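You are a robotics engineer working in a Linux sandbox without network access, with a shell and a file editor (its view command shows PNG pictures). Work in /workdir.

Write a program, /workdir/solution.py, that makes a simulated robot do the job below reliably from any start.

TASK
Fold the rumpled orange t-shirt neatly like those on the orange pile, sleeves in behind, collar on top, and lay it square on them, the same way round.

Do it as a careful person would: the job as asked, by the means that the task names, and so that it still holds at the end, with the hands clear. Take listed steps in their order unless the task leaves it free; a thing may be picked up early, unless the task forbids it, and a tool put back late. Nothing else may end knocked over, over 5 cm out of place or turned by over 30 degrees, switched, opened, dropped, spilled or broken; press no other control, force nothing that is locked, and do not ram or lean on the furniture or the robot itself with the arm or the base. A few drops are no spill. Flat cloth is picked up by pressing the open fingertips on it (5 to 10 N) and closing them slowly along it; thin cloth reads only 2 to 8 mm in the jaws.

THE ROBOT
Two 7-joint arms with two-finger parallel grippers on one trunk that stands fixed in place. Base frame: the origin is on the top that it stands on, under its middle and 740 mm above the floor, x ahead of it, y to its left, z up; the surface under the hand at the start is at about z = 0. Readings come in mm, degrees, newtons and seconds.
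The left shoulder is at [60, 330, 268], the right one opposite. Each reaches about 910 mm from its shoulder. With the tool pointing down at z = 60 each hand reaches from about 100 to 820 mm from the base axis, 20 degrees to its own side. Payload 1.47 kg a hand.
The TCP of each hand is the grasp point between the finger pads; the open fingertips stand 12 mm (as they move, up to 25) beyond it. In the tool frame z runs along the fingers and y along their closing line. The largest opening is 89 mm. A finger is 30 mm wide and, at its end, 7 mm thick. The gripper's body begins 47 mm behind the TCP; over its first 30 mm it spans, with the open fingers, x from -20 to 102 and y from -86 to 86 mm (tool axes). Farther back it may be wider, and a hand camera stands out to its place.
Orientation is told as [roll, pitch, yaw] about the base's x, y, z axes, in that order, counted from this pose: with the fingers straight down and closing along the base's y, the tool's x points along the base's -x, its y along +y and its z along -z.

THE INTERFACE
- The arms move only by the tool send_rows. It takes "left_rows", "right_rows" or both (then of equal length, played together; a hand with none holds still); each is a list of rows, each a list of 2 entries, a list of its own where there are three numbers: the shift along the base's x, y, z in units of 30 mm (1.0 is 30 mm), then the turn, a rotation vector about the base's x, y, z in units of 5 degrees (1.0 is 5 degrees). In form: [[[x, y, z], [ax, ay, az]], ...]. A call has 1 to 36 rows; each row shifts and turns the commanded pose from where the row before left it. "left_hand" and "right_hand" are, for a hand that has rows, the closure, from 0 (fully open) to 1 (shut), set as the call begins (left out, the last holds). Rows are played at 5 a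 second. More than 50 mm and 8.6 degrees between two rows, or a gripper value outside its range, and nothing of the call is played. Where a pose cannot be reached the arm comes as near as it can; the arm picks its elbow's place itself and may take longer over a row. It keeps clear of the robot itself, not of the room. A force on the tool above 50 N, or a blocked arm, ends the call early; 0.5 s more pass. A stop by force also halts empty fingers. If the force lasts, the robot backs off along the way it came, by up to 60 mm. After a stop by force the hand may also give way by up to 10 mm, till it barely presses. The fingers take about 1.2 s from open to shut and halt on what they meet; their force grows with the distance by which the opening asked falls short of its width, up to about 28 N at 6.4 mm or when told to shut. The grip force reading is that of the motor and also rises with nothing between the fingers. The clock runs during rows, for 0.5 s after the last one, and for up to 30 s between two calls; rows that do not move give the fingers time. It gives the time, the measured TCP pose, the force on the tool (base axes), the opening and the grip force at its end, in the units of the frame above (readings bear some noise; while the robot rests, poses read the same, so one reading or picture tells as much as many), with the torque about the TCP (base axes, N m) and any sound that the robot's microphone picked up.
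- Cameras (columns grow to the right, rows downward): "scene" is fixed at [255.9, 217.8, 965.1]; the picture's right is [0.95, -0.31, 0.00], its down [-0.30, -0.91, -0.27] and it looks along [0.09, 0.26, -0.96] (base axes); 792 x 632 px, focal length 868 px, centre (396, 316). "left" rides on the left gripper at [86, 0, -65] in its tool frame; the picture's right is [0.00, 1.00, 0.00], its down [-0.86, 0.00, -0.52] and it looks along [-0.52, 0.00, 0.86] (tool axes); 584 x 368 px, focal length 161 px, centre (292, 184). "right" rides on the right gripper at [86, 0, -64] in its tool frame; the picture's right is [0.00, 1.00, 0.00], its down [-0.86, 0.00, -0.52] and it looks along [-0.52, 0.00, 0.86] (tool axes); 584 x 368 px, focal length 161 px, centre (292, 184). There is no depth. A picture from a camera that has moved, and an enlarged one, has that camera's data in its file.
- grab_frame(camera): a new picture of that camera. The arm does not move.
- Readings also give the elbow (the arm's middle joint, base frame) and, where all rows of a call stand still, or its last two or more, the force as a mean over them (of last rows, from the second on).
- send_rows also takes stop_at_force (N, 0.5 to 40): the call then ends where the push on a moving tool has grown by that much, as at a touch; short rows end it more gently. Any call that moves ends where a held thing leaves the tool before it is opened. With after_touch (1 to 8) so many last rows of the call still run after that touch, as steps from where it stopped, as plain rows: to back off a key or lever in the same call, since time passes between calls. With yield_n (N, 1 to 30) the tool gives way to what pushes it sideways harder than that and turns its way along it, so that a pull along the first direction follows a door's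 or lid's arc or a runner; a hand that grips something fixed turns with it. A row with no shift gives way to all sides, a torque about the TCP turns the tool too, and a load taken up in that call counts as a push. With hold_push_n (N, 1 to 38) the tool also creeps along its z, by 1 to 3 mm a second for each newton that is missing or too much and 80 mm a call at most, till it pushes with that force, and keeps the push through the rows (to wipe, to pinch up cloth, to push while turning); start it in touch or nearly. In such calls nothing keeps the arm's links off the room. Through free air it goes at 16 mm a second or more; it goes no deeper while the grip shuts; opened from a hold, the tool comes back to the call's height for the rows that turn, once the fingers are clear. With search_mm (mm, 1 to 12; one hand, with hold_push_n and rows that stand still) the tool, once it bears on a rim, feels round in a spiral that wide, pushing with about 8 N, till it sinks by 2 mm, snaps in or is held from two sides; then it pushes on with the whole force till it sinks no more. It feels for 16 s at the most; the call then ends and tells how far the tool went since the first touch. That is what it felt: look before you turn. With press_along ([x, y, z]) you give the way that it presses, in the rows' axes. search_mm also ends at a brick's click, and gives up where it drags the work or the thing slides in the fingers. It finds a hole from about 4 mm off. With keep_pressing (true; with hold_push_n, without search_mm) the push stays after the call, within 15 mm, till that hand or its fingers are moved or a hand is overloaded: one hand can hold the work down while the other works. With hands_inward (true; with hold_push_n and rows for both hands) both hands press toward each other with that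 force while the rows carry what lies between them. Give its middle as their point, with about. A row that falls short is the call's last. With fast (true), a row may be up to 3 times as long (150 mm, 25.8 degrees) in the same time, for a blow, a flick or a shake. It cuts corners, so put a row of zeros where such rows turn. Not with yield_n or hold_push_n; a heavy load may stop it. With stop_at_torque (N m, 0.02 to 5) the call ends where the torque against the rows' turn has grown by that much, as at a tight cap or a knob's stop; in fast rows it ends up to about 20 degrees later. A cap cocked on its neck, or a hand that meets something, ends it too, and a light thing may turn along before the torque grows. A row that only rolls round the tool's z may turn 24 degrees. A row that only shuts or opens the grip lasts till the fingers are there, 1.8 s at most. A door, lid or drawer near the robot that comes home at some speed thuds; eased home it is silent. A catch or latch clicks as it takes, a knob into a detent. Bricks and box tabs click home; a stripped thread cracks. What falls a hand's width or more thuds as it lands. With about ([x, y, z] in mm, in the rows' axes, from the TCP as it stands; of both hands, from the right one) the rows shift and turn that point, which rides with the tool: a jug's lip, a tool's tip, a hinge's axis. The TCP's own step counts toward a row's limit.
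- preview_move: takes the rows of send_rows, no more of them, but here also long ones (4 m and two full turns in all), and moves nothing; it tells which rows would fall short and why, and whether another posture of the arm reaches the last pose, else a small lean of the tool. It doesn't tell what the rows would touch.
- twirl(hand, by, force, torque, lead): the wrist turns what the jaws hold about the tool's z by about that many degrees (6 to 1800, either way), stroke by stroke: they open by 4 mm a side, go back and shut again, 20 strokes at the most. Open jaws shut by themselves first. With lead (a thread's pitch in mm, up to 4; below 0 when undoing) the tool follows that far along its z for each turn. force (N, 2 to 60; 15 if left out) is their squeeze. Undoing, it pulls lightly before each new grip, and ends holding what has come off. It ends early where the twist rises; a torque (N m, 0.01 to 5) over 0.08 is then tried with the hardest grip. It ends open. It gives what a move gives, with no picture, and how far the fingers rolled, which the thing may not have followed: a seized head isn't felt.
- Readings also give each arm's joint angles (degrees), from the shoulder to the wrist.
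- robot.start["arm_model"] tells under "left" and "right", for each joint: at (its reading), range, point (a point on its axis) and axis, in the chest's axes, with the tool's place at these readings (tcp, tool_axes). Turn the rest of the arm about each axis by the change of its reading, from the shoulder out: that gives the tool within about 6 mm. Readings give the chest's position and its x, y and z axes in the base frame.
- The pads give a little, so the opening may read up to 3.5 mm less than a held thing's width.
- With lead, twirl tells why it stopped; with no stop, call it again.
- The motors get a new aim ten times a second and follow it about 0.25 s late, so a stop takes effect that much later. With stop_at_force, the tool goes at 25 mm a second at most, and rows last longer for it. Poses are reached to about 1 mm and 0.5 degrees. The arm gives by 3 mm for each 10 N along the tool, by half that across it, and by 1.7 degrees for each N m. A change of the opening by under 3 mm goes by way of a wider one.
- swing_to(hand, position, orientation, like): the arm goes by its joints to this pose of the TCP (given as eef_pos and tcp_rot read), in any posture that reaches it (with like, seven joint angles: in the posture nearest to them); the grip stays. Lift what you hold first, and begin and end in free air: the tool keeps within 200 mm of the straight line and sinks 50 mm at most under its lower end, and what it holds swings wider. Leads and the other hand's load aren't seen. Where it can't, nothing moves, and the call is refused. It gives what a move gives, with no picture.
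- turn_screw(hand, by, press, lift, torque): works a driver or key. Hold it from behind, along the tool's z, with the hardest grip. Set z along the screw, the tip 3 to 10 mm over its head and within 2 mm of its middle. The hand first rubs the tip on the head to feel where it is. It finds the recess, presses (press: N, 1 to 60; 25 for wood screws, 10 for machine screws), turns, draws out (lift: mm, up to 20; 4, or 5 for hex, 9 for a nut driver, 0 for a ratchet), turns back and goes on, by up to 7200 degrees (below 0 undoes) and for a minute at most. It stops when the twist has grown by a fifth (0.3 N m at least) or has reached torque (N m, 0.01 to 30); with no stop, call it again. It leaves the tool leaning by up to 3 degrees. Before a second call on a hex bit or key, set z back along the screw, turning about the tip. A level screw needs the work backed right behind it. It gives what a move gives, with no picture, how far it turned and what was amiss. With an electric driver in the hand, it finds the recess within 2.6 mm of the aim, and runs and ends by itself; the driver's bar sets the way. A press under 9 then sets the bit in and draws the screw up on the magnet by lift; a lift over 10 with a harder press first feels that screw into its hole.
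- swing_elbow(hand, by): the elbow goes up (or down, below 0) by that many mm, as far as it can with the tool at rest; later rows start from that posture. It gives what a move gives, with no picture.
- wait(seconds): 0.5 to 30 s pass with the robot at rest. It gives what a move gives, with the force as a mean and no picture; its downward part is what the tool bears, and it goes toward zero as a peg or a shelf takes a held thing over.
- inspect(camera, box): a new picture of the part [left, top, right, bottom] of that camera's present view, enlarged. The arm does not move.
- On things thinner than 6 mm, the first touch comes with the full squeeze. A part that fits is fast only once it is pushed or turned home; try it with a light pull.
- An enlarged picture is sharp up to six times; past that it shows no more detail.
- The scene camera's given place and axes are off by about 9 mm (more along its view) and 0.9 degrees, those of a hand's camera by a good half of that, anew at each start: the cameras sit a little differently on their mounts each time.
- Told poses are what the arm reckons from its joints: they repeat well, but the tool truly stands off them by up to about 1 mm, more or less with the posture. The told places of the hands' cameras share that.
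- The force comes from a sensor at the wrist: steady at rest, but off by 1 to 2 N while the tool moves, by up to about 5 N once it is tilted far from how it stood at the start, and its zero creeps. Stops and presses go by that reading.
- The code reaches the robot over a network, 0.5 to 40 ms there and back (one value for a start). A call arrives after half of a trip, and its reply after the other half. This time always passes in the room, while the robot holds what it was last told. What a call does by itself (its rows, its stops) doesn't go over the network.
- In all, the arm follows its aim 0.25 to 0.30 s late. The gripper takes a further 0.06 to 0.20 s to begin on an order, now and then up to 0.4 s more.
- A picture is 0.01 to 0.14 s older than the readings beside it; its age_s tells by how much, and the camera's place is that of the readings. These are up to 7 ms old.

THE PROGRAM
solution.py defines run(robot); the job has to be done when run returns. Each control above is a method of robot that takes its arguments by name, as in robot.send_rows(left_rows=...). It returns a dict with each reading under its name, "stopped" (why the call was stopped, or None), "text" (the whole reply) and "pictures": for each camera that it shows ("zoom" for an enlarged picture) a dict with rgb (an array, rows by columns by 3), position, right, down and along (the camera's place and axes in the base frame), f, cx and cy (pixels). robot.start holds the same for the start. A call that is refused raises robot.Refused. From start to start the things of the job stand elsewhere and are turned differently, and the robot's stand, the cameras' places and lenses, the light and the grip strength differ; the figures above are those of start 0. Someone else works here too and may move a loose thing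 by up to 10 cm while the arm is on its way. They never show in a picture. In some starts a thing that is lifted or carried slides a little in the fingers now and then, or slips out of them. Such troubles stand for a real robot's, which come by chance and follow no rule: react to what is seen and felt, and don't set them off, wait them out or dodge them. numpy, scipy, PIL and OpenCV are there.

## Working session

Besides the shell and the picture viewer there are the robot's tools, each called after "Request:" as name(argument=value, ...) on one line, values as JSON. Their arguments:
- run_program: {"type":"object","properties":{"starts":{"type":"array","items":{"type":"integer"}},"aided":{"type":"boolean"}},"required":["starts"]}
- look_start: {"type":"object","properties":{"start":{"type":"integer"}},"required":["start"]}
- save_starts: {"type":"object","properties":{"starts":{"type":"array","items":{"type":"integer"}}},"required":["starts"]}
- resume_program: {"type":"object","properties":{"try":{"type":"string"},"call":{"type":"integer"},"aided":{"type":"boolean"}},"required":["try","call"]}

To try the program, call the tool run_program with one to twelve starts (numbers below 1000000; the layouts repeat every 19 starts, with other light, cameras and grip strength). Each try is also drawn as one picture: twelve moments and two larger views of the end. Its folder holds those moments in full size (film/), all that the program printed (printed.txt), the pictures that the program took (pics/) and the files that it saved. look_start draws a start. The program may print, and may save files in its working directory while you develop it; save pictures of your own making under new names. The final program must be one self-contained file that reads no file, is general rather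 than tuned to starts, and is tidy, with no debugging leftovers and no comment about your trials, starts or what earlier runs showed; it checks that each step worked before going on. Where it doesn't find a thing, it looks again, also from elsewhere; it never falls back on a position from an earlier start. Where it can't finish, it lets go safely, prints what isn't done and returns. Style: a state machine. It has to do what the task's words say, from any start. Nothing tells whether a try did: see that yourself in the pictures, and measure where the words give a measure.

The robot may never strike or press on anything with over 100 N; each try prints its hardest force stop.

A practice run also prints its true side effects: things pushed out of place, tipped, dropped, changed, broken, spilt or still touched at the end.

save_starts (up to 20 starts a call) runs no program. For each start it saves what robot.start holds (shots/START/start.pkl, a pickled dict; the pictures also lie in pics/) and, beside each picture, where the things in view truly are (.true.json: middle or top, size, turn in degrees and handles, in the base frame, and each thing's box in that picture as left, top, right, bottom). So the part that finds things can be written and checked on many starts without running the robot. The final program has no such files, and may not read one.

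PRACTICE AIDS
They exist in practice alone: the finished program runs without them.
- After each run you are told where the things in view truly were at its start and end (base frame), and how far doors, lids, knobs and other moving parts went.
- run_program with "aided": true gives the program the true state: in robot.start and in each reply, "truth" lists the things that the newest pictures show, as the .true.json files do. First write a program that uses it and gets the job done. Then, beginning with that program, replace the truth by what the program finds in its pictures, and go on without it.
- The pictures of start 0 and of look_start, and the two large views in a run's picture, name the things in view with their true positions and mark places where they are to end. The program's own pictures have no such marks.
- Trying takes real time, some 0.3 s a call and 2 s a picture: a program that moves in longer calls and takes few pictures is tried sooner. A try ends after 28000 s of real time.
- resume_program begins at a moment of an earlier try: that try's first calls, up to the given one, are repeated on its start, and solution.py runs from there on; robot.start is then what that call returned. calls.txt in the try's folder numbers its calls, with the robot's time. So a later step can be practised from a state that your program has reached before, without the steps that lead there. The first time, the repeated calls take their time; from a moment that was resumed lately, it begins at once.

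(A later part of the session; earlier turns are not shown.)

View /workdir/pics/b.jpg

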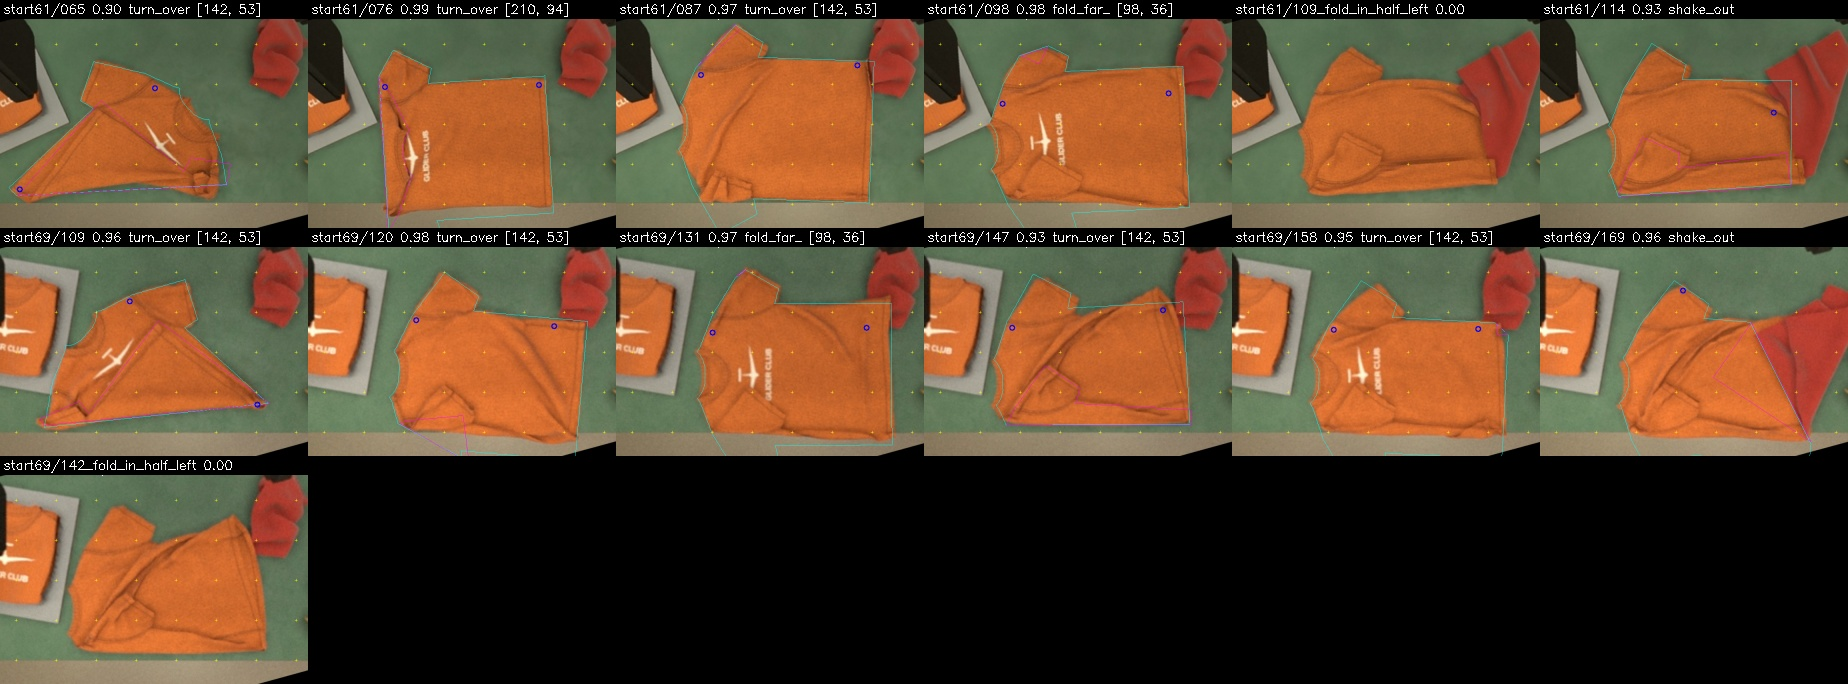

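```bash
cd /workdir; wc -l src/*.py; cat src/a_vision.py
```

```text
  376 src/a_vision.py
  239 src/b_arms.py
  599 src/c_job.py
 1214 total
"""Fold a rumpled t-shirt like those on the pile and lay it square on them.

The shirt is shaken out and laid flat with its collar to the robot's right, both
sides are folded onto its back, and the strip is folded in half as it is laid on
the pile. Every step starts from a fresh look; what went wrong is spread again.
Lengths are in mm and angles in degrees, in the base frame.
"""
import math
from collections import namedtuple

import cv2
import numpy as np
from scipy.optimize import least_squares, minimize
from scipy.spatial.transform import Rotation

HANDS = ('left', 'right')
UP = np.array([0., 0., 1.])


# ---------------------------------------------------------------- geometry

def vec(*values):
    return np.array(values, float)


def unit(angle):
    return vec(math.cos(math.radians(angle)), math.sin(math.radians(angle)))


def bearing(v):
    return math.degrees(math.atan2(v[1], v[0]))


def wrap(angle, about=0., period=360.):
    return (angle - about + period / 2) % period - period / 2 + about


def turning(angle):
    return np.column_stack([unit(angle), unit(angle + 90)])


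def at(xy, z):
    return vec(xy[0], xy[1], z)


def dist(a, b):
    return float(np.linalg.norm(np.subtract(a, b)))


def densify(corners, spacing):
    """Evenly spaced points round a closed polygon."""
    sides = zip(corners, np.roll(corners, -1, axis=0))
    return np.vstack([np.linspace(a, b, max(1, round(dist(a, b) / spacing)), endpoint=False)
                      for a, b in sides])


def rectangle(centre, angle, length, width):
    corners = vec((1, 1), (-1, 1), (-1, -1), (1, -1)) * (length / 2, width / 2)
    return centre + corners @ turning(angle).T


# ------------------------------------------------------ maps of the table top

MAP_ORIGIN = vec(0, -400)
MAP_SHAPE = (1320, 720)      # one pixel to the mm; rows run along y


def disc(diameter):
    return cv2.getStructuringElement(cv2.MORPH_ELLIPSE, (diameter, diameter))


def morph(mask, operation, diameter):
    return cv2.morphologyEx(mask.astype(np.uint8), operation, disc(diameter)) > 0


def draw(polygons, cell=1):
    mask = np.zeros((MAP_SHAPE[0] // cell, MAP_SHAPE[1] // cell), np.uint8)
    for polygon in polygons:
        if len(polygon) > 2:
            pixels = (polygon - MAP_ORIGIN - (cell - 1) / 2) / cell
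            cv2.fillPoly(mask, [np.round(pixels * 16).astype(np.int32)], 1, shift=4)
    return mask.view(bool)


def sample(grid, points):
    pixels = np.round(points - MAP_ORIGIN).astype(int)
    return grid[np.clip(pixels[..., 1], 0, MAP_SHAPE[0] - 1), np.clip(pixels[..., 0], 0, MAP_SHAPE[1] - 1)]


def points_of(mask):
    return np.argwhere(mask)[:, ::-1] + MAP_ORIGIN


def outlines(mask, least_area):
    """Outer outlines of the mask's blobs, the largest first."""
    found = cv2.findContours(mask.astype(np.uint8), cv2.RETR_EXTERNAL, cv2.CHAIN_APPROX_NONE)[0]
    found = sorted((c for c in found if cv2.contourArea(c) >= least_area), key=cv2.contourArea, reverse=True)
    return [c[:, 0] + MAP_ORIGIN for c in found]


def depth_in(mask):
    """Distance to the mask's edge: positive inside, negative outside."""
    inner, outer = (cv2.distanceTransform(m.astype(np.uint8), cv2.DIST_L2, 5) for m in (mask, ~mask))
    return np.where(mask, inner - .5, .5 - outer)


class Camera:
    """A picture and where it was taken; mount corrects the told place and axes."""

    def __init__(self, picture, mount=np.zeros(6)):
        axes = np.column_stack([picture['right'], picture['down'], picture['along']])
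        self.picture = picture
        self.position = picture['position'] + axes @ mount[:3]
        self.axes = axes @ Rotation.from_rotvec(mount[3:], degrees=True).as_matrix()
        self.lens = vec((picture['f'], 0, picture['cx'] - .5), (0, picture['f'], picture['cy'] - .5), (0, 0, 1))

    def project(self, points):
        rays = (np.asarray(points, float) - self.position) @ self.axes @ self.lens.T
        return rays[..., :2] / np.maximum(rays[..., 2:], 1.)

    def onto(self, points, z):
        """Where the sight lines through the points meet the level z."""
        rays = np.asarray(points, float) - self.position
        return (self.position + rays * (z - self.position[2]) / rays[..., 2:])[..., :2]

    def plan(self, z):
        """The picture redrawn as a map of the level z."""
        plane = np.column_stack([(1, 0, 0), (0, 1, 0), at(MAP_ORIGIN, z) - self.position])
        return cv2.warpPerspective(self.picture['rgb'], self.lens @ self.axes.T @ plane, MAP_SHAPE[::-1],
                                   flags=cv2.INTER_LINEAR | cv2.WARP_INVERSE_MAP)


class View:
    """What a camera shows of one level, sorted by colour."""

    def __init__(self, camera, z):
        self.camera, self.z = camera, z
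        r, g, b = cv2.split(cv2.GaussianBlur(camera.plan(z), (0, 0), 1).astype(np.float32))
        hue = (g - b) / np.maximum(r - b, 1)
        self.seen = morph(r + g + b > 0, cv2.MORPH_ERODE, 9)
        self.table = (g > 1.05 * r) & (g > 1.05 * b) & (g > 35)
        self.orange = morph((r - g > .22 * r) & (r - b > .45 * r) & (hue > .24) & (hue < .56) & (r > 40),
                            cv2.MORPH_OPEN, 5)
        self.cloth = draw(outlines(morph(self.orange, cv2.MORPH_CLOSE, 5), 300))
        self.paleness = b / np.maximum(r, 1)
        self.ink = morph(self.cloth, cv2.MORPH_ERODE, 9) & (self.paleness > .5) & (r > g) & (r > 110)

    def clutter(self):
        """Whatever is neither table nor orange cloth."""
        return morph(self.seen & ~self.table & ~self.cloth, cv2.MORPH_OPEN, 21)


# ------------------------------------------------------------------ the pile

Pile = namedtuple('Pile', 'centre angle length width top ink')
Pile.__doc__ = 'angle points from the collar to the fold; ink is the print, in the axes of the pile.'


def edge_bearing(outline, guess):
    """Bearing of a rectangle's sides, from the parts of its outline that run straight."""
    chords = np.roll(outline, -60, axis=0) - outline
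    bearings = wrap(np.degrees(np.arctan2(chords[:, 1], chords[:, 0])), guess, 90)
    return float(np.median(bearings[abs(bearings - guess) < 12])) if (abs(bearings - guess) < 12).any() else guess


def find_pile(view):
    """The most rectangular orange thing that shows a whole print."""
    best, best_fill = None, .85
    for outline in outlines(view.cloth, 25000):
        blob = draw([outline])
        ink, body = points_of(view.ink & blob), points_of(blob)
        if len(ink) < 600:
            continue
        angle = bearing(np.linalg.eigh(np.cov(ink.T))[1][:, 0])
        if (ink.mean(0) - body.mean(0)) @ unit(angle) < 0:
            angle += 180
        angle = wrap(edge_bearing(outline, angle))
        low, high = np.percentile(body @ turning(angle), [3, 97], axis=0)
        length, width = (high - low) / .94
        fill = len(body) / (length * width)
        if fill > best_fill and 160 < width < 300 and 180 < length < 330:
            centre = turning(angle) @ (low + high) / 2
            best = Pile(centre, angle, length, width, view.z, (ink - centre) @ turning(angle))
            best_fill = fill
    return best


def footprint(pile, end_margin=0., side_margin=0.):
    return rectangle(pile.centre, pile.angle, pile.length + 2 * end_margin, pile.width + 2 * side_margin)


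def print_of(pile):
    return pile.centre + pile.ink @ turning(pile.angle).T


def print_middle(view, pile):
    """The weighted middle of the pile's print, to a fraction of a mm."""
    near = morph(draw([cv2.convexHull(np.float32(print_of(pile)))[:, 0]]), cv2.MORPH_DILATE, 17)
    near &= morph(view.cloth, cv2.MORPH_ERODE, 9)
    weights = np.clip((view.paleness[near] - np.median(view.paleness[near]) - .08) / .4, 0, 1)
    return at(weights @ points_of(near) / weights.sum(), view.z)


def pile_shadow(pile, view, margin):
    """The part of the view's map that the pile hides."""
    box = [at(corner, z) for corner in footprint(pile, margin, margin) for z in (0, pile.top)]
    return draw([cv2.convexHull(view.camera.onto(box, view.z).astype(np.float32))[:, 0]])


def match_print(pile, view, reach, turn):
    """Where the view shows the pile's print: the pile as it would then lie, and how well that fits."""
    picture = cv2.GaussianBlur(view.ink.astype(np.float32), (0, 0), 2.5)
    half = int(np.abs(pile.ink).max()) + 30
    picture = cv2.copyMakeBorder(picture, *[half + reach] * 4, cv2.BORDER_CONSTANT)
    x, y = np.round(pile.centre - MAP_ORIGIN).astype(int)
    window = picture[y:y + 2 * (half + reach) + 1, x:x + 2 * (half + reach) + 1]
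    best = (pile, 0.)
    for angle in pile.angle + np.arange(-turn, turn + 1, 1.5):
        pattern = np.zeros((2 * half + 1, 2 * half + 1), np.float32)
        columns, rows = np.round(pile.ink @ turning(angle).T + half).astype(int).T
        pattern[rows, columns] = 1
        scores = cv2.matchTemplate(window, cv2.GaussianBlur(pattern, (0, 0), 2.5), cv2.TM_CCORR_NORMED)
        _, score, _, place = cv2.minMaxLoc(scores)
        if score > best[1]:
            best = (pile._replace(centre=vec(x, y) + MAP_ORIGIN + place - reach, angle=angle), score)
    return best


def calibrate(sightings):
    """The camera's mount and the height of a mark, from sightings (camera, mark) made from all sides."""
    def errors(unknown):
        misses = [Camera(camera.picture, unknown[:6]).project(unknown[6:]) - camera.project(mark)
                  for camera, mark in sightings]
        scales = [[dist(camera.position, mark) / camera.picture['f']] for camera, mark in sightings]
        return np.concatenate([(np.array(misses) * scales).ravel() / .6, unknown[:3] / 3, unknown[3:6] / .35])
    solution = least_squares(errors, vec(*np.zeros(6), *sightings[0][1]), loss='soft_l1', f_scale=2).x
    return solution[:6], float(solution[8])


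# ------------------------------------------------------------------ the shirt
# The flat shirt has its own axes: u across from the middle, v from the collar to the hem.

HALF_WIDTH, LENGTH = 177., 486.
NECK, SHOULDER_SEAM = vec(58, 0), vec(150, 38)
SLEEVE_TIP, HEM_CORNER = vec(268, 112), vec(HALF_WIDTH, LENGTH)
HALF_OUTLINE = vec((20, 19), (38, 14), (50, 7), NECK, (72, 8), SHOULDER_SEAM, SLEEVE_TIP, (215, 204),
                   (HALF_WIDTH, 194), HEM_CORNER)
OUTLINE = densify(np.vstack([HALF_OUTLINE, HALF_OUTLINE[::-1] * (-1, 1)]), 5)
MIDDLE = vec(0, 225)
CHEST = vec(0, 150)
CELL = 3


class Pose:
    """A shirt lying with one straight fold at most: x, y, angle, fold angle, fold distance, two shrinkages."""
    STEP = vec(12, 12, 5, 8, 15, .04, .04)

    def __init__(self, values):
        self.values = np.asarray(values, float)
        self.angle, self.normal, self.fold = self.values[2], unit(self.values[3]), self.values[4]

    def beyond(self, points):
        return (points - MIDDLE) @ self.normal - self.fold

    def place(self, points):
        folded = points - MIDDLE - 2 * np.maximum(self.beyond(points), 0)[..., None] * self.normal
        return self.values[:2] + (folded * (1 - self.values[5:])) @ turning(self.angle).T

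    def layers(self):
        placed, over = self.place(OUTLINE), self.beyond(OUTLINE) > 0
        return placed[~over], placed[over]

    def covered(self, point):
        """Whether another part of the shirt lies on or under this point."""
        beyond = self.beyond(point)
        other = self.layers()[0 if beyond > 0 else 1].astype(np.float32)
        return abs(beyond) > 55 and len(other) > 2 and cv2.pointPolygonTest(other, self.place(point), True) > -12


def radial_profile(points, centre):
    offsets = points - centre
    bins = (np.degrees(np.arctan2(offsets[:, 1], offsets[:, 0])) // 6).astype(int) % 60
    profile = np.zeros(60)
    np.maximum.at(profile, bins, np.hypot(*offsets.T))
    return profile


def fold_catalogue():
    """Folded shapes with their centroids and radial profiles, to start the fit from."""
    folds = [(angle, fold) for angle in range(0, 360, 12) for fold in range(0, 260, 35)]
    entries = []
    for angle, fold in folds:
        layers = Pose((360, 260, 0, angle, fold, 0, 0)).layers()
        if len(layers[1]) > 15 or not entries or fold == 245 and angle == 0:
            centroid = np.argwhere(draw(layers, CELL)).mean(0)[::-1] * CELL + MAP_ORIGIN
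            entries.append((angle, fold, vec(360, 260) - centroid, radial_profile(np.vstack(layers), centroid)))
    return entries


class Shirt:
    """The loose shirt as one view shows it."""

    def __init__(self, view, outline, hidden):
        self.outline, self.mask = outline, draw([outline])
        self.ink = points_of(view.ink & self.mask)
        self.centre = points_of(self.mask).mean(0)
        self.area = int(self.mask.sum())
        self.depth = depth_in(self.mask)
        self.hidden = morph(hidden, cv2.MORPH_DILATE, 9)
        self.pose, self.fit = None, 0.

    def recognise(self, catalogue):
        """Fit the folded pattern to the outline; fit is their overlap, from 0 to 1."""
        def coarse(mask):
            return cv2.resize(mask.astype(np.float32), None, fx=1 / CELL, fy=1 / CELL, interpolation=cv2.INTER_AREA)
        inside = coarse(morph(self.mask, cv2.MORPH_DILATE, 3))
        outside = (1 - inside) * (1 - coarse(self.hidden))
        total = inside.sum()

        def misfit(values):
            mask = draw(Pose(values).layers(), CELL).view(np.uint8)
            count = cv2.countNonZero(mask)
            overlap = cv2.mean(inside, mask)[0] * count / (total + cv2.mean(outside, mask)[0] * count)
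            return 1 - overlap + .8 * (values[5:] ** 2).sum() + 8 * (np.minimum(values[5:], 0) ** 2).sum()

        def refine(values, evaluations):
            simplex = values + np.vstack([np.zeros(7), np.diag(Pose.STEP)])
            found = minimize(misfit, values, method='Nelder-Mead',
                             options={'initial_simplex': simplex, 'maxfev': evaluations})
            return found.fun, found.x

        seen = radial_profile(self.outline, self.centre)
        turned = np.array([np.roll(seen, -k) for k in range(60)]) / seen.mean()
        guesses = []
        for angle, fold, offset, profile in catalogue:
            gaps = np.abs(turned - profile / profile.mean()).mean(1)
            dips = np.flatnonzero((gaps <= np.roll(gaps, 1)) & (gaps <= np.roll(gaps, -1)))
            for k in dips[np.argsort(gaps[dips])[:2]]:
                values = vec(*(self.centre + turning(6 * k) @ offset), 6 * k, angle, fold, .03, .03)
                guesses.append((misfit(values), values))
        for keep, evaluations in ((24, 70), (7, 200), (2, 350)):
            guesses = [refine(values, evaluations) for _, values in sorted(guesses, key=lambda g: g[0])[:keep]]
        cost, values = min(guesses, key=lambda g: g[0])
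        self.pose, self.fit = Pose(values), 1 - cost

    def snap(self, points, pivot, reach=40, turn=15):
        """Shift and turn the points onto the outline: gives that move, and the mean miss that is left."""
        shifts = np.mgrid[-reach:reach + 1:2, -reach:reach + 1:2].reshape(2, -1).T
        best = (np.inf,)
        for angle in np.arange(-turn, turn + 1, 2.5):
            tried = pivot + (points - pivot) @ turning(angle).T + shifts[:, None]
            misses = np.where(sample(self.hidden, tried), 3, np.minimum(abs(sample(self.depth, tried)), 12)).mean(1)
            costs = misses + np.hypot(*shifts.T) / 60 + abs(angle) / 40
            k = int(np.argmin(costs))
            if costs[k] < best[0]:
                best = (costs[k], angle, shifts[k], misses[k])
        _, angle, shift, miss = best
        return (lambda p: pivot + (p - pivot) @ turning(angle).T + shift), float(miss)

    def local(self, mark, radius):
        """A map from the pattern to the table that holds near the mark, and its mean miss."""
        near = OUTLINE[np.hypot(*(OUTLINE - mark).T) < radius]
        near = near[(self.pose.beyond(near) > 0) == (self.pose.beyond(mark) > 0)]
        move, miss = self.snap(self.pose.place(near), self.pose.place(mark))
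        return (lambda p: move(self.pose.place(p))), miss

    def corner(self, guess, outward, reach=60):
        """The point of the outline near the guess that lies farthest in that direction."""
        gaps = np.hypot(*(self.outline - guess).T)
        near = self.outline[gaps < max(reach, gaps.min() + 15)]
        return near[np.argmax(near @ outward)]

    def within(self, point, depth):
        """The nearest place that lies that deep inside the outline."""
        inner = points_of(self.depth >= min(depth, self.depth.max()))
        return inner[np.argmin(np.hypot(*(inner - point).T))]
```

```bash
cd /workdir; cat src/b_arms.py; cat dev/wrap.py; cat dev/mk.sh
```

```text
# ------------------------------------------------------------------ the arms

SHOULDER = {'left': vec(60, 330, 268), 'right': vec(60, -330, 268)}
FULL_OPENING = 89.
EMPTY = 1.                   # jaws that read less hold nothing
ELBOW_LIMIT = -88.           # the wall stands not far behind this x
STILL = [[0, 0, 0], [0, 0, 0]]

Aim = namedtuple('Aim', 'tip heading tilt roll', defaults=(0., 0.))
Aim.__doc__ = """Where the fingertips go. The jaws close across the heading; tilt swings the fingers
along it and is changed as reach demands; roll swings them to its left."""


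class Setback(Exception):
    """A step did not work out, and the job has to be taken up again from a fresh look."""


class Hopeless(Exception):
    """The job cannot be finished."""


def azimuth(hand, point):
    return bearing(np.asarray(point)[:2] - SHOULDER[hand][:2])


def span(hand, point):
    return dist(np.asarray(point)[:2], SHOULDER[hand][:2])


def tool_axes(heading, tilt, roll):
    angles = np.stack(np.broadcast_arrays(heading, roll, np.negative(tilt)), -1)
    return Rotation.from_euler('ZXY', angles, degrees=True).as_matrix() * (1, -1, -1)


def tip_offset(axes):
    """From the TCP to the lowest edge of the nearly shut fingertips."""
    return 23 * axes[..., 2] - 12 * axes[..., 0] * np.clip(6 * axes[..., 2:, 0], -1, 1)


def tool_pose(hand, aim):
    """TCP and axes for an aim, tilted so that the arm neither stretches out nor backs its elbow into the wall."""
    tilts = aim.tilt + np.arange(-70., 71.)
    axes = tool_axes(aim.heading, tilts, aim.roll)
    tcps, fingers = aim.tip - tip_offset(axes), axes[..., 2]
    flange = tcps - 247 * fingers - SHOULDER[hand]
    aside = flange - fingers * (flange * fingers).sum(1, keepdims=True)
    wrist = flange - 76 * aside / np.linalg.norm(aside, axis=1, keepdims=True)
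    reach = np.linalg.norm(wrist, axis=1)
    upper_arm = np.degrees(np.arctan2(np.hypot(wrist[:, 0], wrist[:, 1]), wrist[:, 2])
                           - np.arccos(np.clip((298 ** 2 + reach ** 2 - 351 ** 2) / (2 * 298 * reach), -1, 1)))
    backmost = np.interp(azimuth(hand, aim.tip), (30, 55), (-22, -33)) if hand == 'right' else -22
    cost = (abs(tilts - aim.tilt) + 3 * np.maximum(0, reach - 606) + 10 * np.maximum(0, backmost - upper_arm)
            + np.maximum(0, 190 - reach))
    best = int(np.argmin(cost))
    return tcps[best], axes[best]


def blend(a, b, share):
    return Aim(*(p + share * (q - p) for p, q in zip(a, b)))


class Linkage:
    """One arm's joints, to foresee where its elbow drifts as it follows rows with the least joint motion."""

    def __init__(self, model, chest, outward):
        self.outward = outward
        self.zero, self.axes = np.array(model['at']), np.array(model['axis'])
        self.points = np.vstack([model['point'], model['tcp']]) + chest

    def posed(self, angles):
        axes, points = self.axes.copy(), self.points.copy()
        for joint, angle in enumerate(angles - self.zero):
            turn = Rotation.from_rotvec(axes[joint] * angle, degrees=True).as_matrix()
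            axes[joint:] = axes[joint:] @ turn.T
            points[joint:] = points[joint] + (points[joint:] - points[joint]) @ turn.T
        return axes, points

    def step(self, angles, row):
        axes, points = self.posed(angles)
        jacobian = np.vstack([np.cross(axes, points[7] - points[:7]).T / 1000, axes.T])
        return np.degrees(np.linalg.pinv(jacobian, .01) @ vec(*np.multiply(row[0], .03), *np.radians(row[1]) * 5))

    def follow(self, angles, rows):
        """After each row: the elbow's x, and how far it hangs outward of the line from shoulder to wrist."""
        angles = np.array(angles, float)
        for row in rows:
            angles += self.step(angles + self.step(angles, row) / 2, row)
            shoulder, elbow, wrist = self.posed(angles)[1][[1, 3, 5]]
            yield elbow[0], (elbow - shoulder)[:2] @ unit(bearing(wrist - shoulder) + self.outward)

    def safe_rows(self, angles, rows):
        """How many of the rows can be played before the elbow nears the wall or hangs far to one side."""
        for count, (x, aside) in enumerate(self.follow(angles, rows)):
            if not -80 < aside < 150 or x < (-65 if abs(aside) > 25 else ELBOW_LIMIT):
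                return count
        return len(rows)


class Arms:
    """Both arms, with their grippers and cameras."""

    def __init__(self, robot):
        self.robot, self.readings = robot, dict(robot.start)
        self.shut = set()
        self.mount = {hand: np.zeros(6) for hand in HANDS}
        self.first = {hand: (robot.start['pictures'][hand], *self.pose(hand)) for hand in HANDS}
        self.linkage = {hand: Linkage(robot.start['arm_model'][hand], robot.start['chest position'], outward)
                        for hand, outward in zip(HANDS, (90, -90))}

    def pose(self, hand):
        turn = Rotation.from_euler('xyz', self.readings[hand + '_tcp_rot'], degrees=True).as_matrix()
        return vec(*self.readings[hand + '_eef_pos']), turn * (-1, 1, -1)

    def aim(self, hand):
        tcp, axes = self.pose(hand)
        heading, roll, pitch = Rotation.from_matrix(axes * (1, -1, -1)).as_euler('ZXY', degrees=True)
        return Aim(tcp + tip_offset(axes), wrap(heading, azimuth(hand, tcp)), -pitch, roll)

    def tip(self, hand):
        return self.aim(hand).tip

    def shifted(self, hand, *offsets):
        """Aims at these offsets from where the hand is now."""
        aim = self.aim(hand)
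        return [aim._replace(tip=aim.tip + offset) for offset in offsets]

    def holds(self, hand):
        return hand in self.shut and self.readings[hand + '_gripper_width'] > EMPTY

    def check_holds(self):
        for hand in sorted(self.shut):
            if not self.holds(hand):
                raise Setback(f'the cloth slipped from the {hand} hand')

    def send(self, rows, openings=None, **options):
        """Play rows, as many calls as it takes; gives why they stopped early, if they did."""
        for hand, opening in (openings or {}).items():
            options[hand + '_hand'] = 1 - opening / FULL_OPENING
            (self.shut.discard if opening else self.shut.add)(hand)
        done, total = 0, len(next(iter(rows.values())))
        while done < total:
            count = min(36, total - done)
            if 'hold_push_n' not in options:
                count = min(self.clear_elbow(hand, r[done:done + count]) for hand, r in rows.items())
            reply = self.robot.send_rows(**{hand + '_rows': r[done:done + count] for hand, r in rows.items()},
                                         **options)
            self.readings.update(reply)
            if reply['stopped']:
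                return reply['stopped']
            done += count
        return None

    def clear_elbow(self, hand, rows):
        """Swing the elbow up if the rows would soon take it astray; gives how many may then be played."""
        linkage, joints = self.linkage[hand], hand + '_joint angles'
        count = linkage.safe_rows(self.readings[joints], rows)
        if count < min(len(rows), 4) and rows[0] != STILL:
            self.readings.update(self.robot.swing_elbow(hand=hand, by=120))
            count = linkage.safe_rows(self.readings[joints], rows)
            backmost = min(x for x, _ in linkage.follow(self.readings[joints], rows[:2]))
            if backmost < min(ELBOW_LIMIT, self.readings[hand + '_elbow'][0] - 6):
                raise Setback(f'the {hand} elbow would come too near the wall')
        return max(count, min(len(rows), 2))

    def rows_for(self, ways, pace):
        aims = {hand: self.aim(hand) for hand in ways}
        poses = {hand: self.pose(hand) for hand in ways}
        rows = {hand: [] for hand in ways}
        for leg in zip(*ways.values()):
            goals = dict(zip(ways, leg))
            count = max(math.ceil(max(dist(goals[hand].tip, aims[hand].tip) / pace,
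                                      dist(goals[hand][1:], aims[hand][1:]) / 8, 1)) for hand in ways)
            for share in np.arange(1, count + 1) / count:
                reached = {hand: tool_pose(hand, blend(aims[hand], goals[hand], share)) for hand in ways}
                steps = {hand: (reached[hand][0] - poses[hand][0],
                                Rotation.from_matrix(reached[hand][1] @ poses[hand][1].T).as_rotvec(degrees=True))
                         for hand in ways}
                parts = max(math.ceil(max(np.linalg.norm(shift) / 49, np.linalg.norm(turn) / 8.5, 1))
                            for shift, turn in steps.values())
                for hand, (shift, turn) in steps.items():
                    rows[hand] += [[(shift / parts / 30).tolist(), (turn / parts / 5).tolist()]] * parts
                poses = reached
            aims = goals
        return rows

    def move(self, pace=42, rest=0, openings=None, **ways):
        """Take each hand through its list of aims, pace mm to a row, and check that it all went well."""
        rows = {hand: r + [STILL] * rest for hand, r in self.rows_for(ways, pace).items()}
        stopped = self.send(rows, openings)
        self.check_holds()
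        for hand, way in ways.items():
            if dist(self.tip(hand), way[-1].tip) > 15:
                raise Setback(f'the {hand} hand fell short: {stopped}')

    def open(self, hands, opening):
        self.send({hand: [STILL] for hand in hands}, dict.fromkeys(hands, opening))

    def pinch(self, opening=38, push=6, **spots):
        """Press the open fingertips on the cloth at each aim, and close them along it."""
        ways = {}
        for hand, spot in spots.items():
            fingers = tool_pose(hand, spot)[1][:, 2]
            ways[hand] = [spot._replace(tip=spot.tip + offset) for offset in (30 * UP - 70 * fingers, 40 * UP, 9 * UP)]
        self.move(openings=dict.fromkeys(spots, opening), **ways)
        pressing = {'hold_push_n': push, 'press_along': [0, 0, -1]}
        self.send({hand: [STILL] * (5 if push < 8 else 8) for hand in spots}, **pressing)
        self.send({hand: [STILL] for hand in spots}, dict.fromkeys(spots, 0), **pressing)
        for hand in spots:
            if not self.holds(hand):
                raise Setback(f'the {hand} hand caught no cloth')

    def stretch(self, most, slack):
        """Draw the hands apart until the cloth is taut; gives their distance, less the slack."""
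        along = self.tip('left') - self.tip('right')
        along /= np.linalg.norm(along)
        ways = {'left': self.shifted('left', along * most / 2), 'right': self.shifted('right', -along * most / 2)}
        self.send(self.rows_for(ways, 4), stop_at_force=1.6)
        self.check_holds()
        return dist(self.tip('left'), self.tip('right')) - slack

    def release(self, away, hands=HANDS, opening=24):
        """Let go of cloth that lies on something, and back off without lifting it."""
        self.open(hands, opening)
        self.move(pace=30, **{hand: self.shifted(hand, at(8 * away, 12), at(22 * away, 80)) for hand in hands})

    def picture(self, hand, points=None):
        """A picture by that hand's camera, enlarged to the points if any are given."""
        if points is None:
            return Camera(self.robot.grab_frame(camera=hand)['pictures'][hand], self.mount[hand])
        first, first_tcp, first_axes = self.first[hand]
        tcp, axes = self.pose(hand)
        pixels = Camera(first).project(first_tcp + (np.asarray(points) - tcp) @ axes @ first_axes.T)
        size = vec(*first['rgb'].shape[1::-1])
        low = np.clip(pixels.min(0), 0, size - 40)
        box = [*low, *np.clip(pixels.max(0), low + 40, size)]
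        reply = self.robot.inspect(camera=hand, box=[int(edge) for edge in box])
        return Camera(reply['pictures']['zoom'], self.mount[hand])


# ======================================================= development wrapper
import os, pickle, time, builtins, traceback
_log = open('log.txt', 'a', buffering=1)
def print(*a): builtins.print(*a, file=_log)
START = int(os.getcwd().rsplit('start', 1)[1].split('_')[0])
I = lambda a: np.round(a).astype(int).tolist()
class Spy:
    def __init__(s, robot):
        s.r, s.start, s.Refused, s.k, s.t0, s.job, s.state = robot, robot.start, robot.Refused, CALL0, time.time(), None, ''
    def send_rows(s, **kw):
        rep = s.r.send_rows(**kw); s.k += 1
        line = '#%d %.0fr %.1fs' % (s.k, time.time() - s.t0, rep['clock'])
        for h in HANDS:
            if h + '_rows' in kw:
                line += ' | %s %s F%s w%.1f ex%d' % (h[0].upper(), I(rep[h + '_eef_pos']), rep[h + '_contact_force'], rep[h + '_gripper_width'], rep[h + '_elbow'][0])
        print(line, ' '.join(k for k in kw if k in ('hold_push_n', 'stop_at_force')))
        for t in rep['text'].split('\n'):
            if ': [' not in t and not any(k in t for k in ('clock', 'gripper_width', 'finger_force', 'truth', 'so far', 'as much as was asked')): print('     !', t[:200])
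        s.tell(rep)
        return rep
    def swing_elbow(s, **kw):
        b = s.job.arms.readings[kw['hand'] + '_elbow']; rep = s.r.swing_elbow(**kw); s.k += 1
        print('#%d %.0fr %.1fs swing %s' % (s.k, time.time() - s.t0, rep['clock'], kw['hand']), I(b), I(rep[kw['hand'] + '_elbow']), rep['stopped'] or '')
        return rep
    def tell(s, rep):
        for t in rep.get('truth') or []:
            if t['name'] == 'orange t-shirt' and VERBOSE: print('     truth', I(t['own_corners']), 'neck', I(t['neck']), t['lies_open'], 'top', t['top_z'])
    def keep(s, rep, cam, key):
        s.k += 1
        pic = dict(rep['pictures'][key]); pic['jpg'] = cv2.imencode('.jpg', pic.pop('rgb'), [1, 96])[1]
        j = s.job
        name = '%03d_%s_%s' % (s.k, s.state, cam)
        print('#%d picture %s' % (s.k, name))
        pickle.dump({'pic': pic, 'truth': rep.get('truth'), 'mount': j.arms.mount.get(cam), 'pile': tuple(j.pile) if j.pile else None, 'edge': j.table_edge, 'axis': j.axis}, open(name + '.pkl', 'wb'))
        return rep
    def grab_frame(s, camera): return s.keep(s.r.grab_frame(camera=camera), camera, camera)
    def inspect(s, camera, box): return s.keep(s.r.inspect(camera=camera, box=box), camera, 'zoom')
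def save_job(job, name):
    d = {k: v for k, v in job.__dict__.items() if k not in ('arms', 'catalogue', 'shirt', 'clearance', 'pile') and not callable(v)}
    d['pile'] = tuple(job.pile) if job.pile else None
    d['grip'] = None
    pickle.dump((d, job.arms.mount, job.arms.first, job.arms.robot.start['arm_model']), open(name, 'wb'))
def traced(name):
    f = getattr(Job, name)
    def g(self):
        spy = self.arms.robot; spy.state = name
        print('== %s (after call %d)' % (name, spy.k))
        if name in ('turn_over', 'fold_far_side'): print('   grip', I(np.array(self.grip)), round(bearing(self.grip[1] - self.grip[0])))
        if name in ('shake_out', 'spread'): print('   grip', I(self.grip.tip), round(self.grip.heading))
        if STOP_AT(name, self): print('stopping'); self.look(); return None
        try:
            return f(self)
        finally:
            if name == 'survey': print('   pile', np.round(self.pile.centre, 1), np.round(self.pile[1:5], 1), 'edge', self.table_edge, {h: np.round(m, 2).tolist() for h, m in self.arms.mount.items()})
            if name == 'assess' and self.shirt: print('   area', self.shirt.area, 'ink', len(self.shirt.ink), 'fit %.3f' % self.shirt.fit, self.shirt.pose and np.round(self.shirt.pose.values, 2).tolist())
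            save_job(self, 'job.pk')
    g.__name__ = name
    setattr(Job, name, g)
for _n in ('survey', 'assess', 'take_from_pile', 'shake_out', 'spread', 'turn_over', 'fold_far_side', 'fold_in_half', 'fold_corner', 'lift_by_crease', 'lay_on_pile', 'tuck_in', 'check', 'recover'):
    if hasattr(Job, _n): traced(_n)
_strip = Strip.__init__
def _s(self, shirt, guess):
    _strip(self, shirt, guess)
    print('   strip angle %.1f wav %.1f collar %.1f miss %.1f' % (self.angle, self.waviness, self.collar, self.collar_miss), 'ends', I(self.ends(15)), 'widths', [round(self.width(f, f + 70)) for f in range(50, 420, 70)])
Strip.__init__ = _s
CALL0, VERBOSE, RESUME = 0, False, None
VARIANT = [START & 1, START >> 1 & 1, START >> 2 & 1]
STOP_AT = lambda name, job: False
def run(robot):
    try:
        spy = Spy(robot)
        if RESUME:
            d, mount, first, model = pickle.load(open('/workdir/runs/%s/job.pk' % RESUME[0], 'rb'))
            spy.start = {**robot.start, 'arm_model': model, 'pictures': {h: first[h][0] for h in HANDS}}
        job = spy.job = Job(spy)
        if RESUME:
            job.__dict__.update(d); job.pile = Pile(*d['pile']); job.arms.mount, job.arms.first = mount, first
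            job.turns = job.placings = 0
            job.__dict__.update(RESUME[2] if len(RESUME) > 2 else {})
            job.survey = getattr(job, RESUME[1])
        job.run()
    except Exception:
        print(traceback.format_exc()); raise
AGAIN = 0
SIDE_VIEW = 0
_check = Job.check
def check(self):
    nxt = _check(self)
    if SIDE_VIEW:
        a, pile = self.arms, self.pile
        self.arms.robot.state = 'side'
        try:
            a.move(pace=48, left=[Aim(at(pile.centre + (60, 340), 250), 0, 25), Aim(at(pile.centre + (60, 340), 80), 0, 25, -25)])
            a.picture('left', [at(c, z) for c in footprint(pile, 30, 20) for z in (0, 120)])
            a.move(pace=48, left=[Aim(at(pile.centre + (60, 340), 250), 0, 25)])
        except Setback as e: print('side view', e)
        self.withdraw()
    if nxt is None:
        print('   PASSED')
        if self.arms.readings['clock'] < AGAIN: return self.take_from_pile
    return nxt
Job.check = check
#!/bin/bash
# mk.sh 'python lines'  -> development build;  mk.sh final -> final build
cd /workdir
cat src/a_vision.py src/b_arms.py src/c_job.py > core.py
if [ "$1" = final ]; then cp core.py solution.py; else (cat core.py dev/wrap.py; echo "$1") > solution.py; fi
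python3 -m py_compile solution.py && echo built
```

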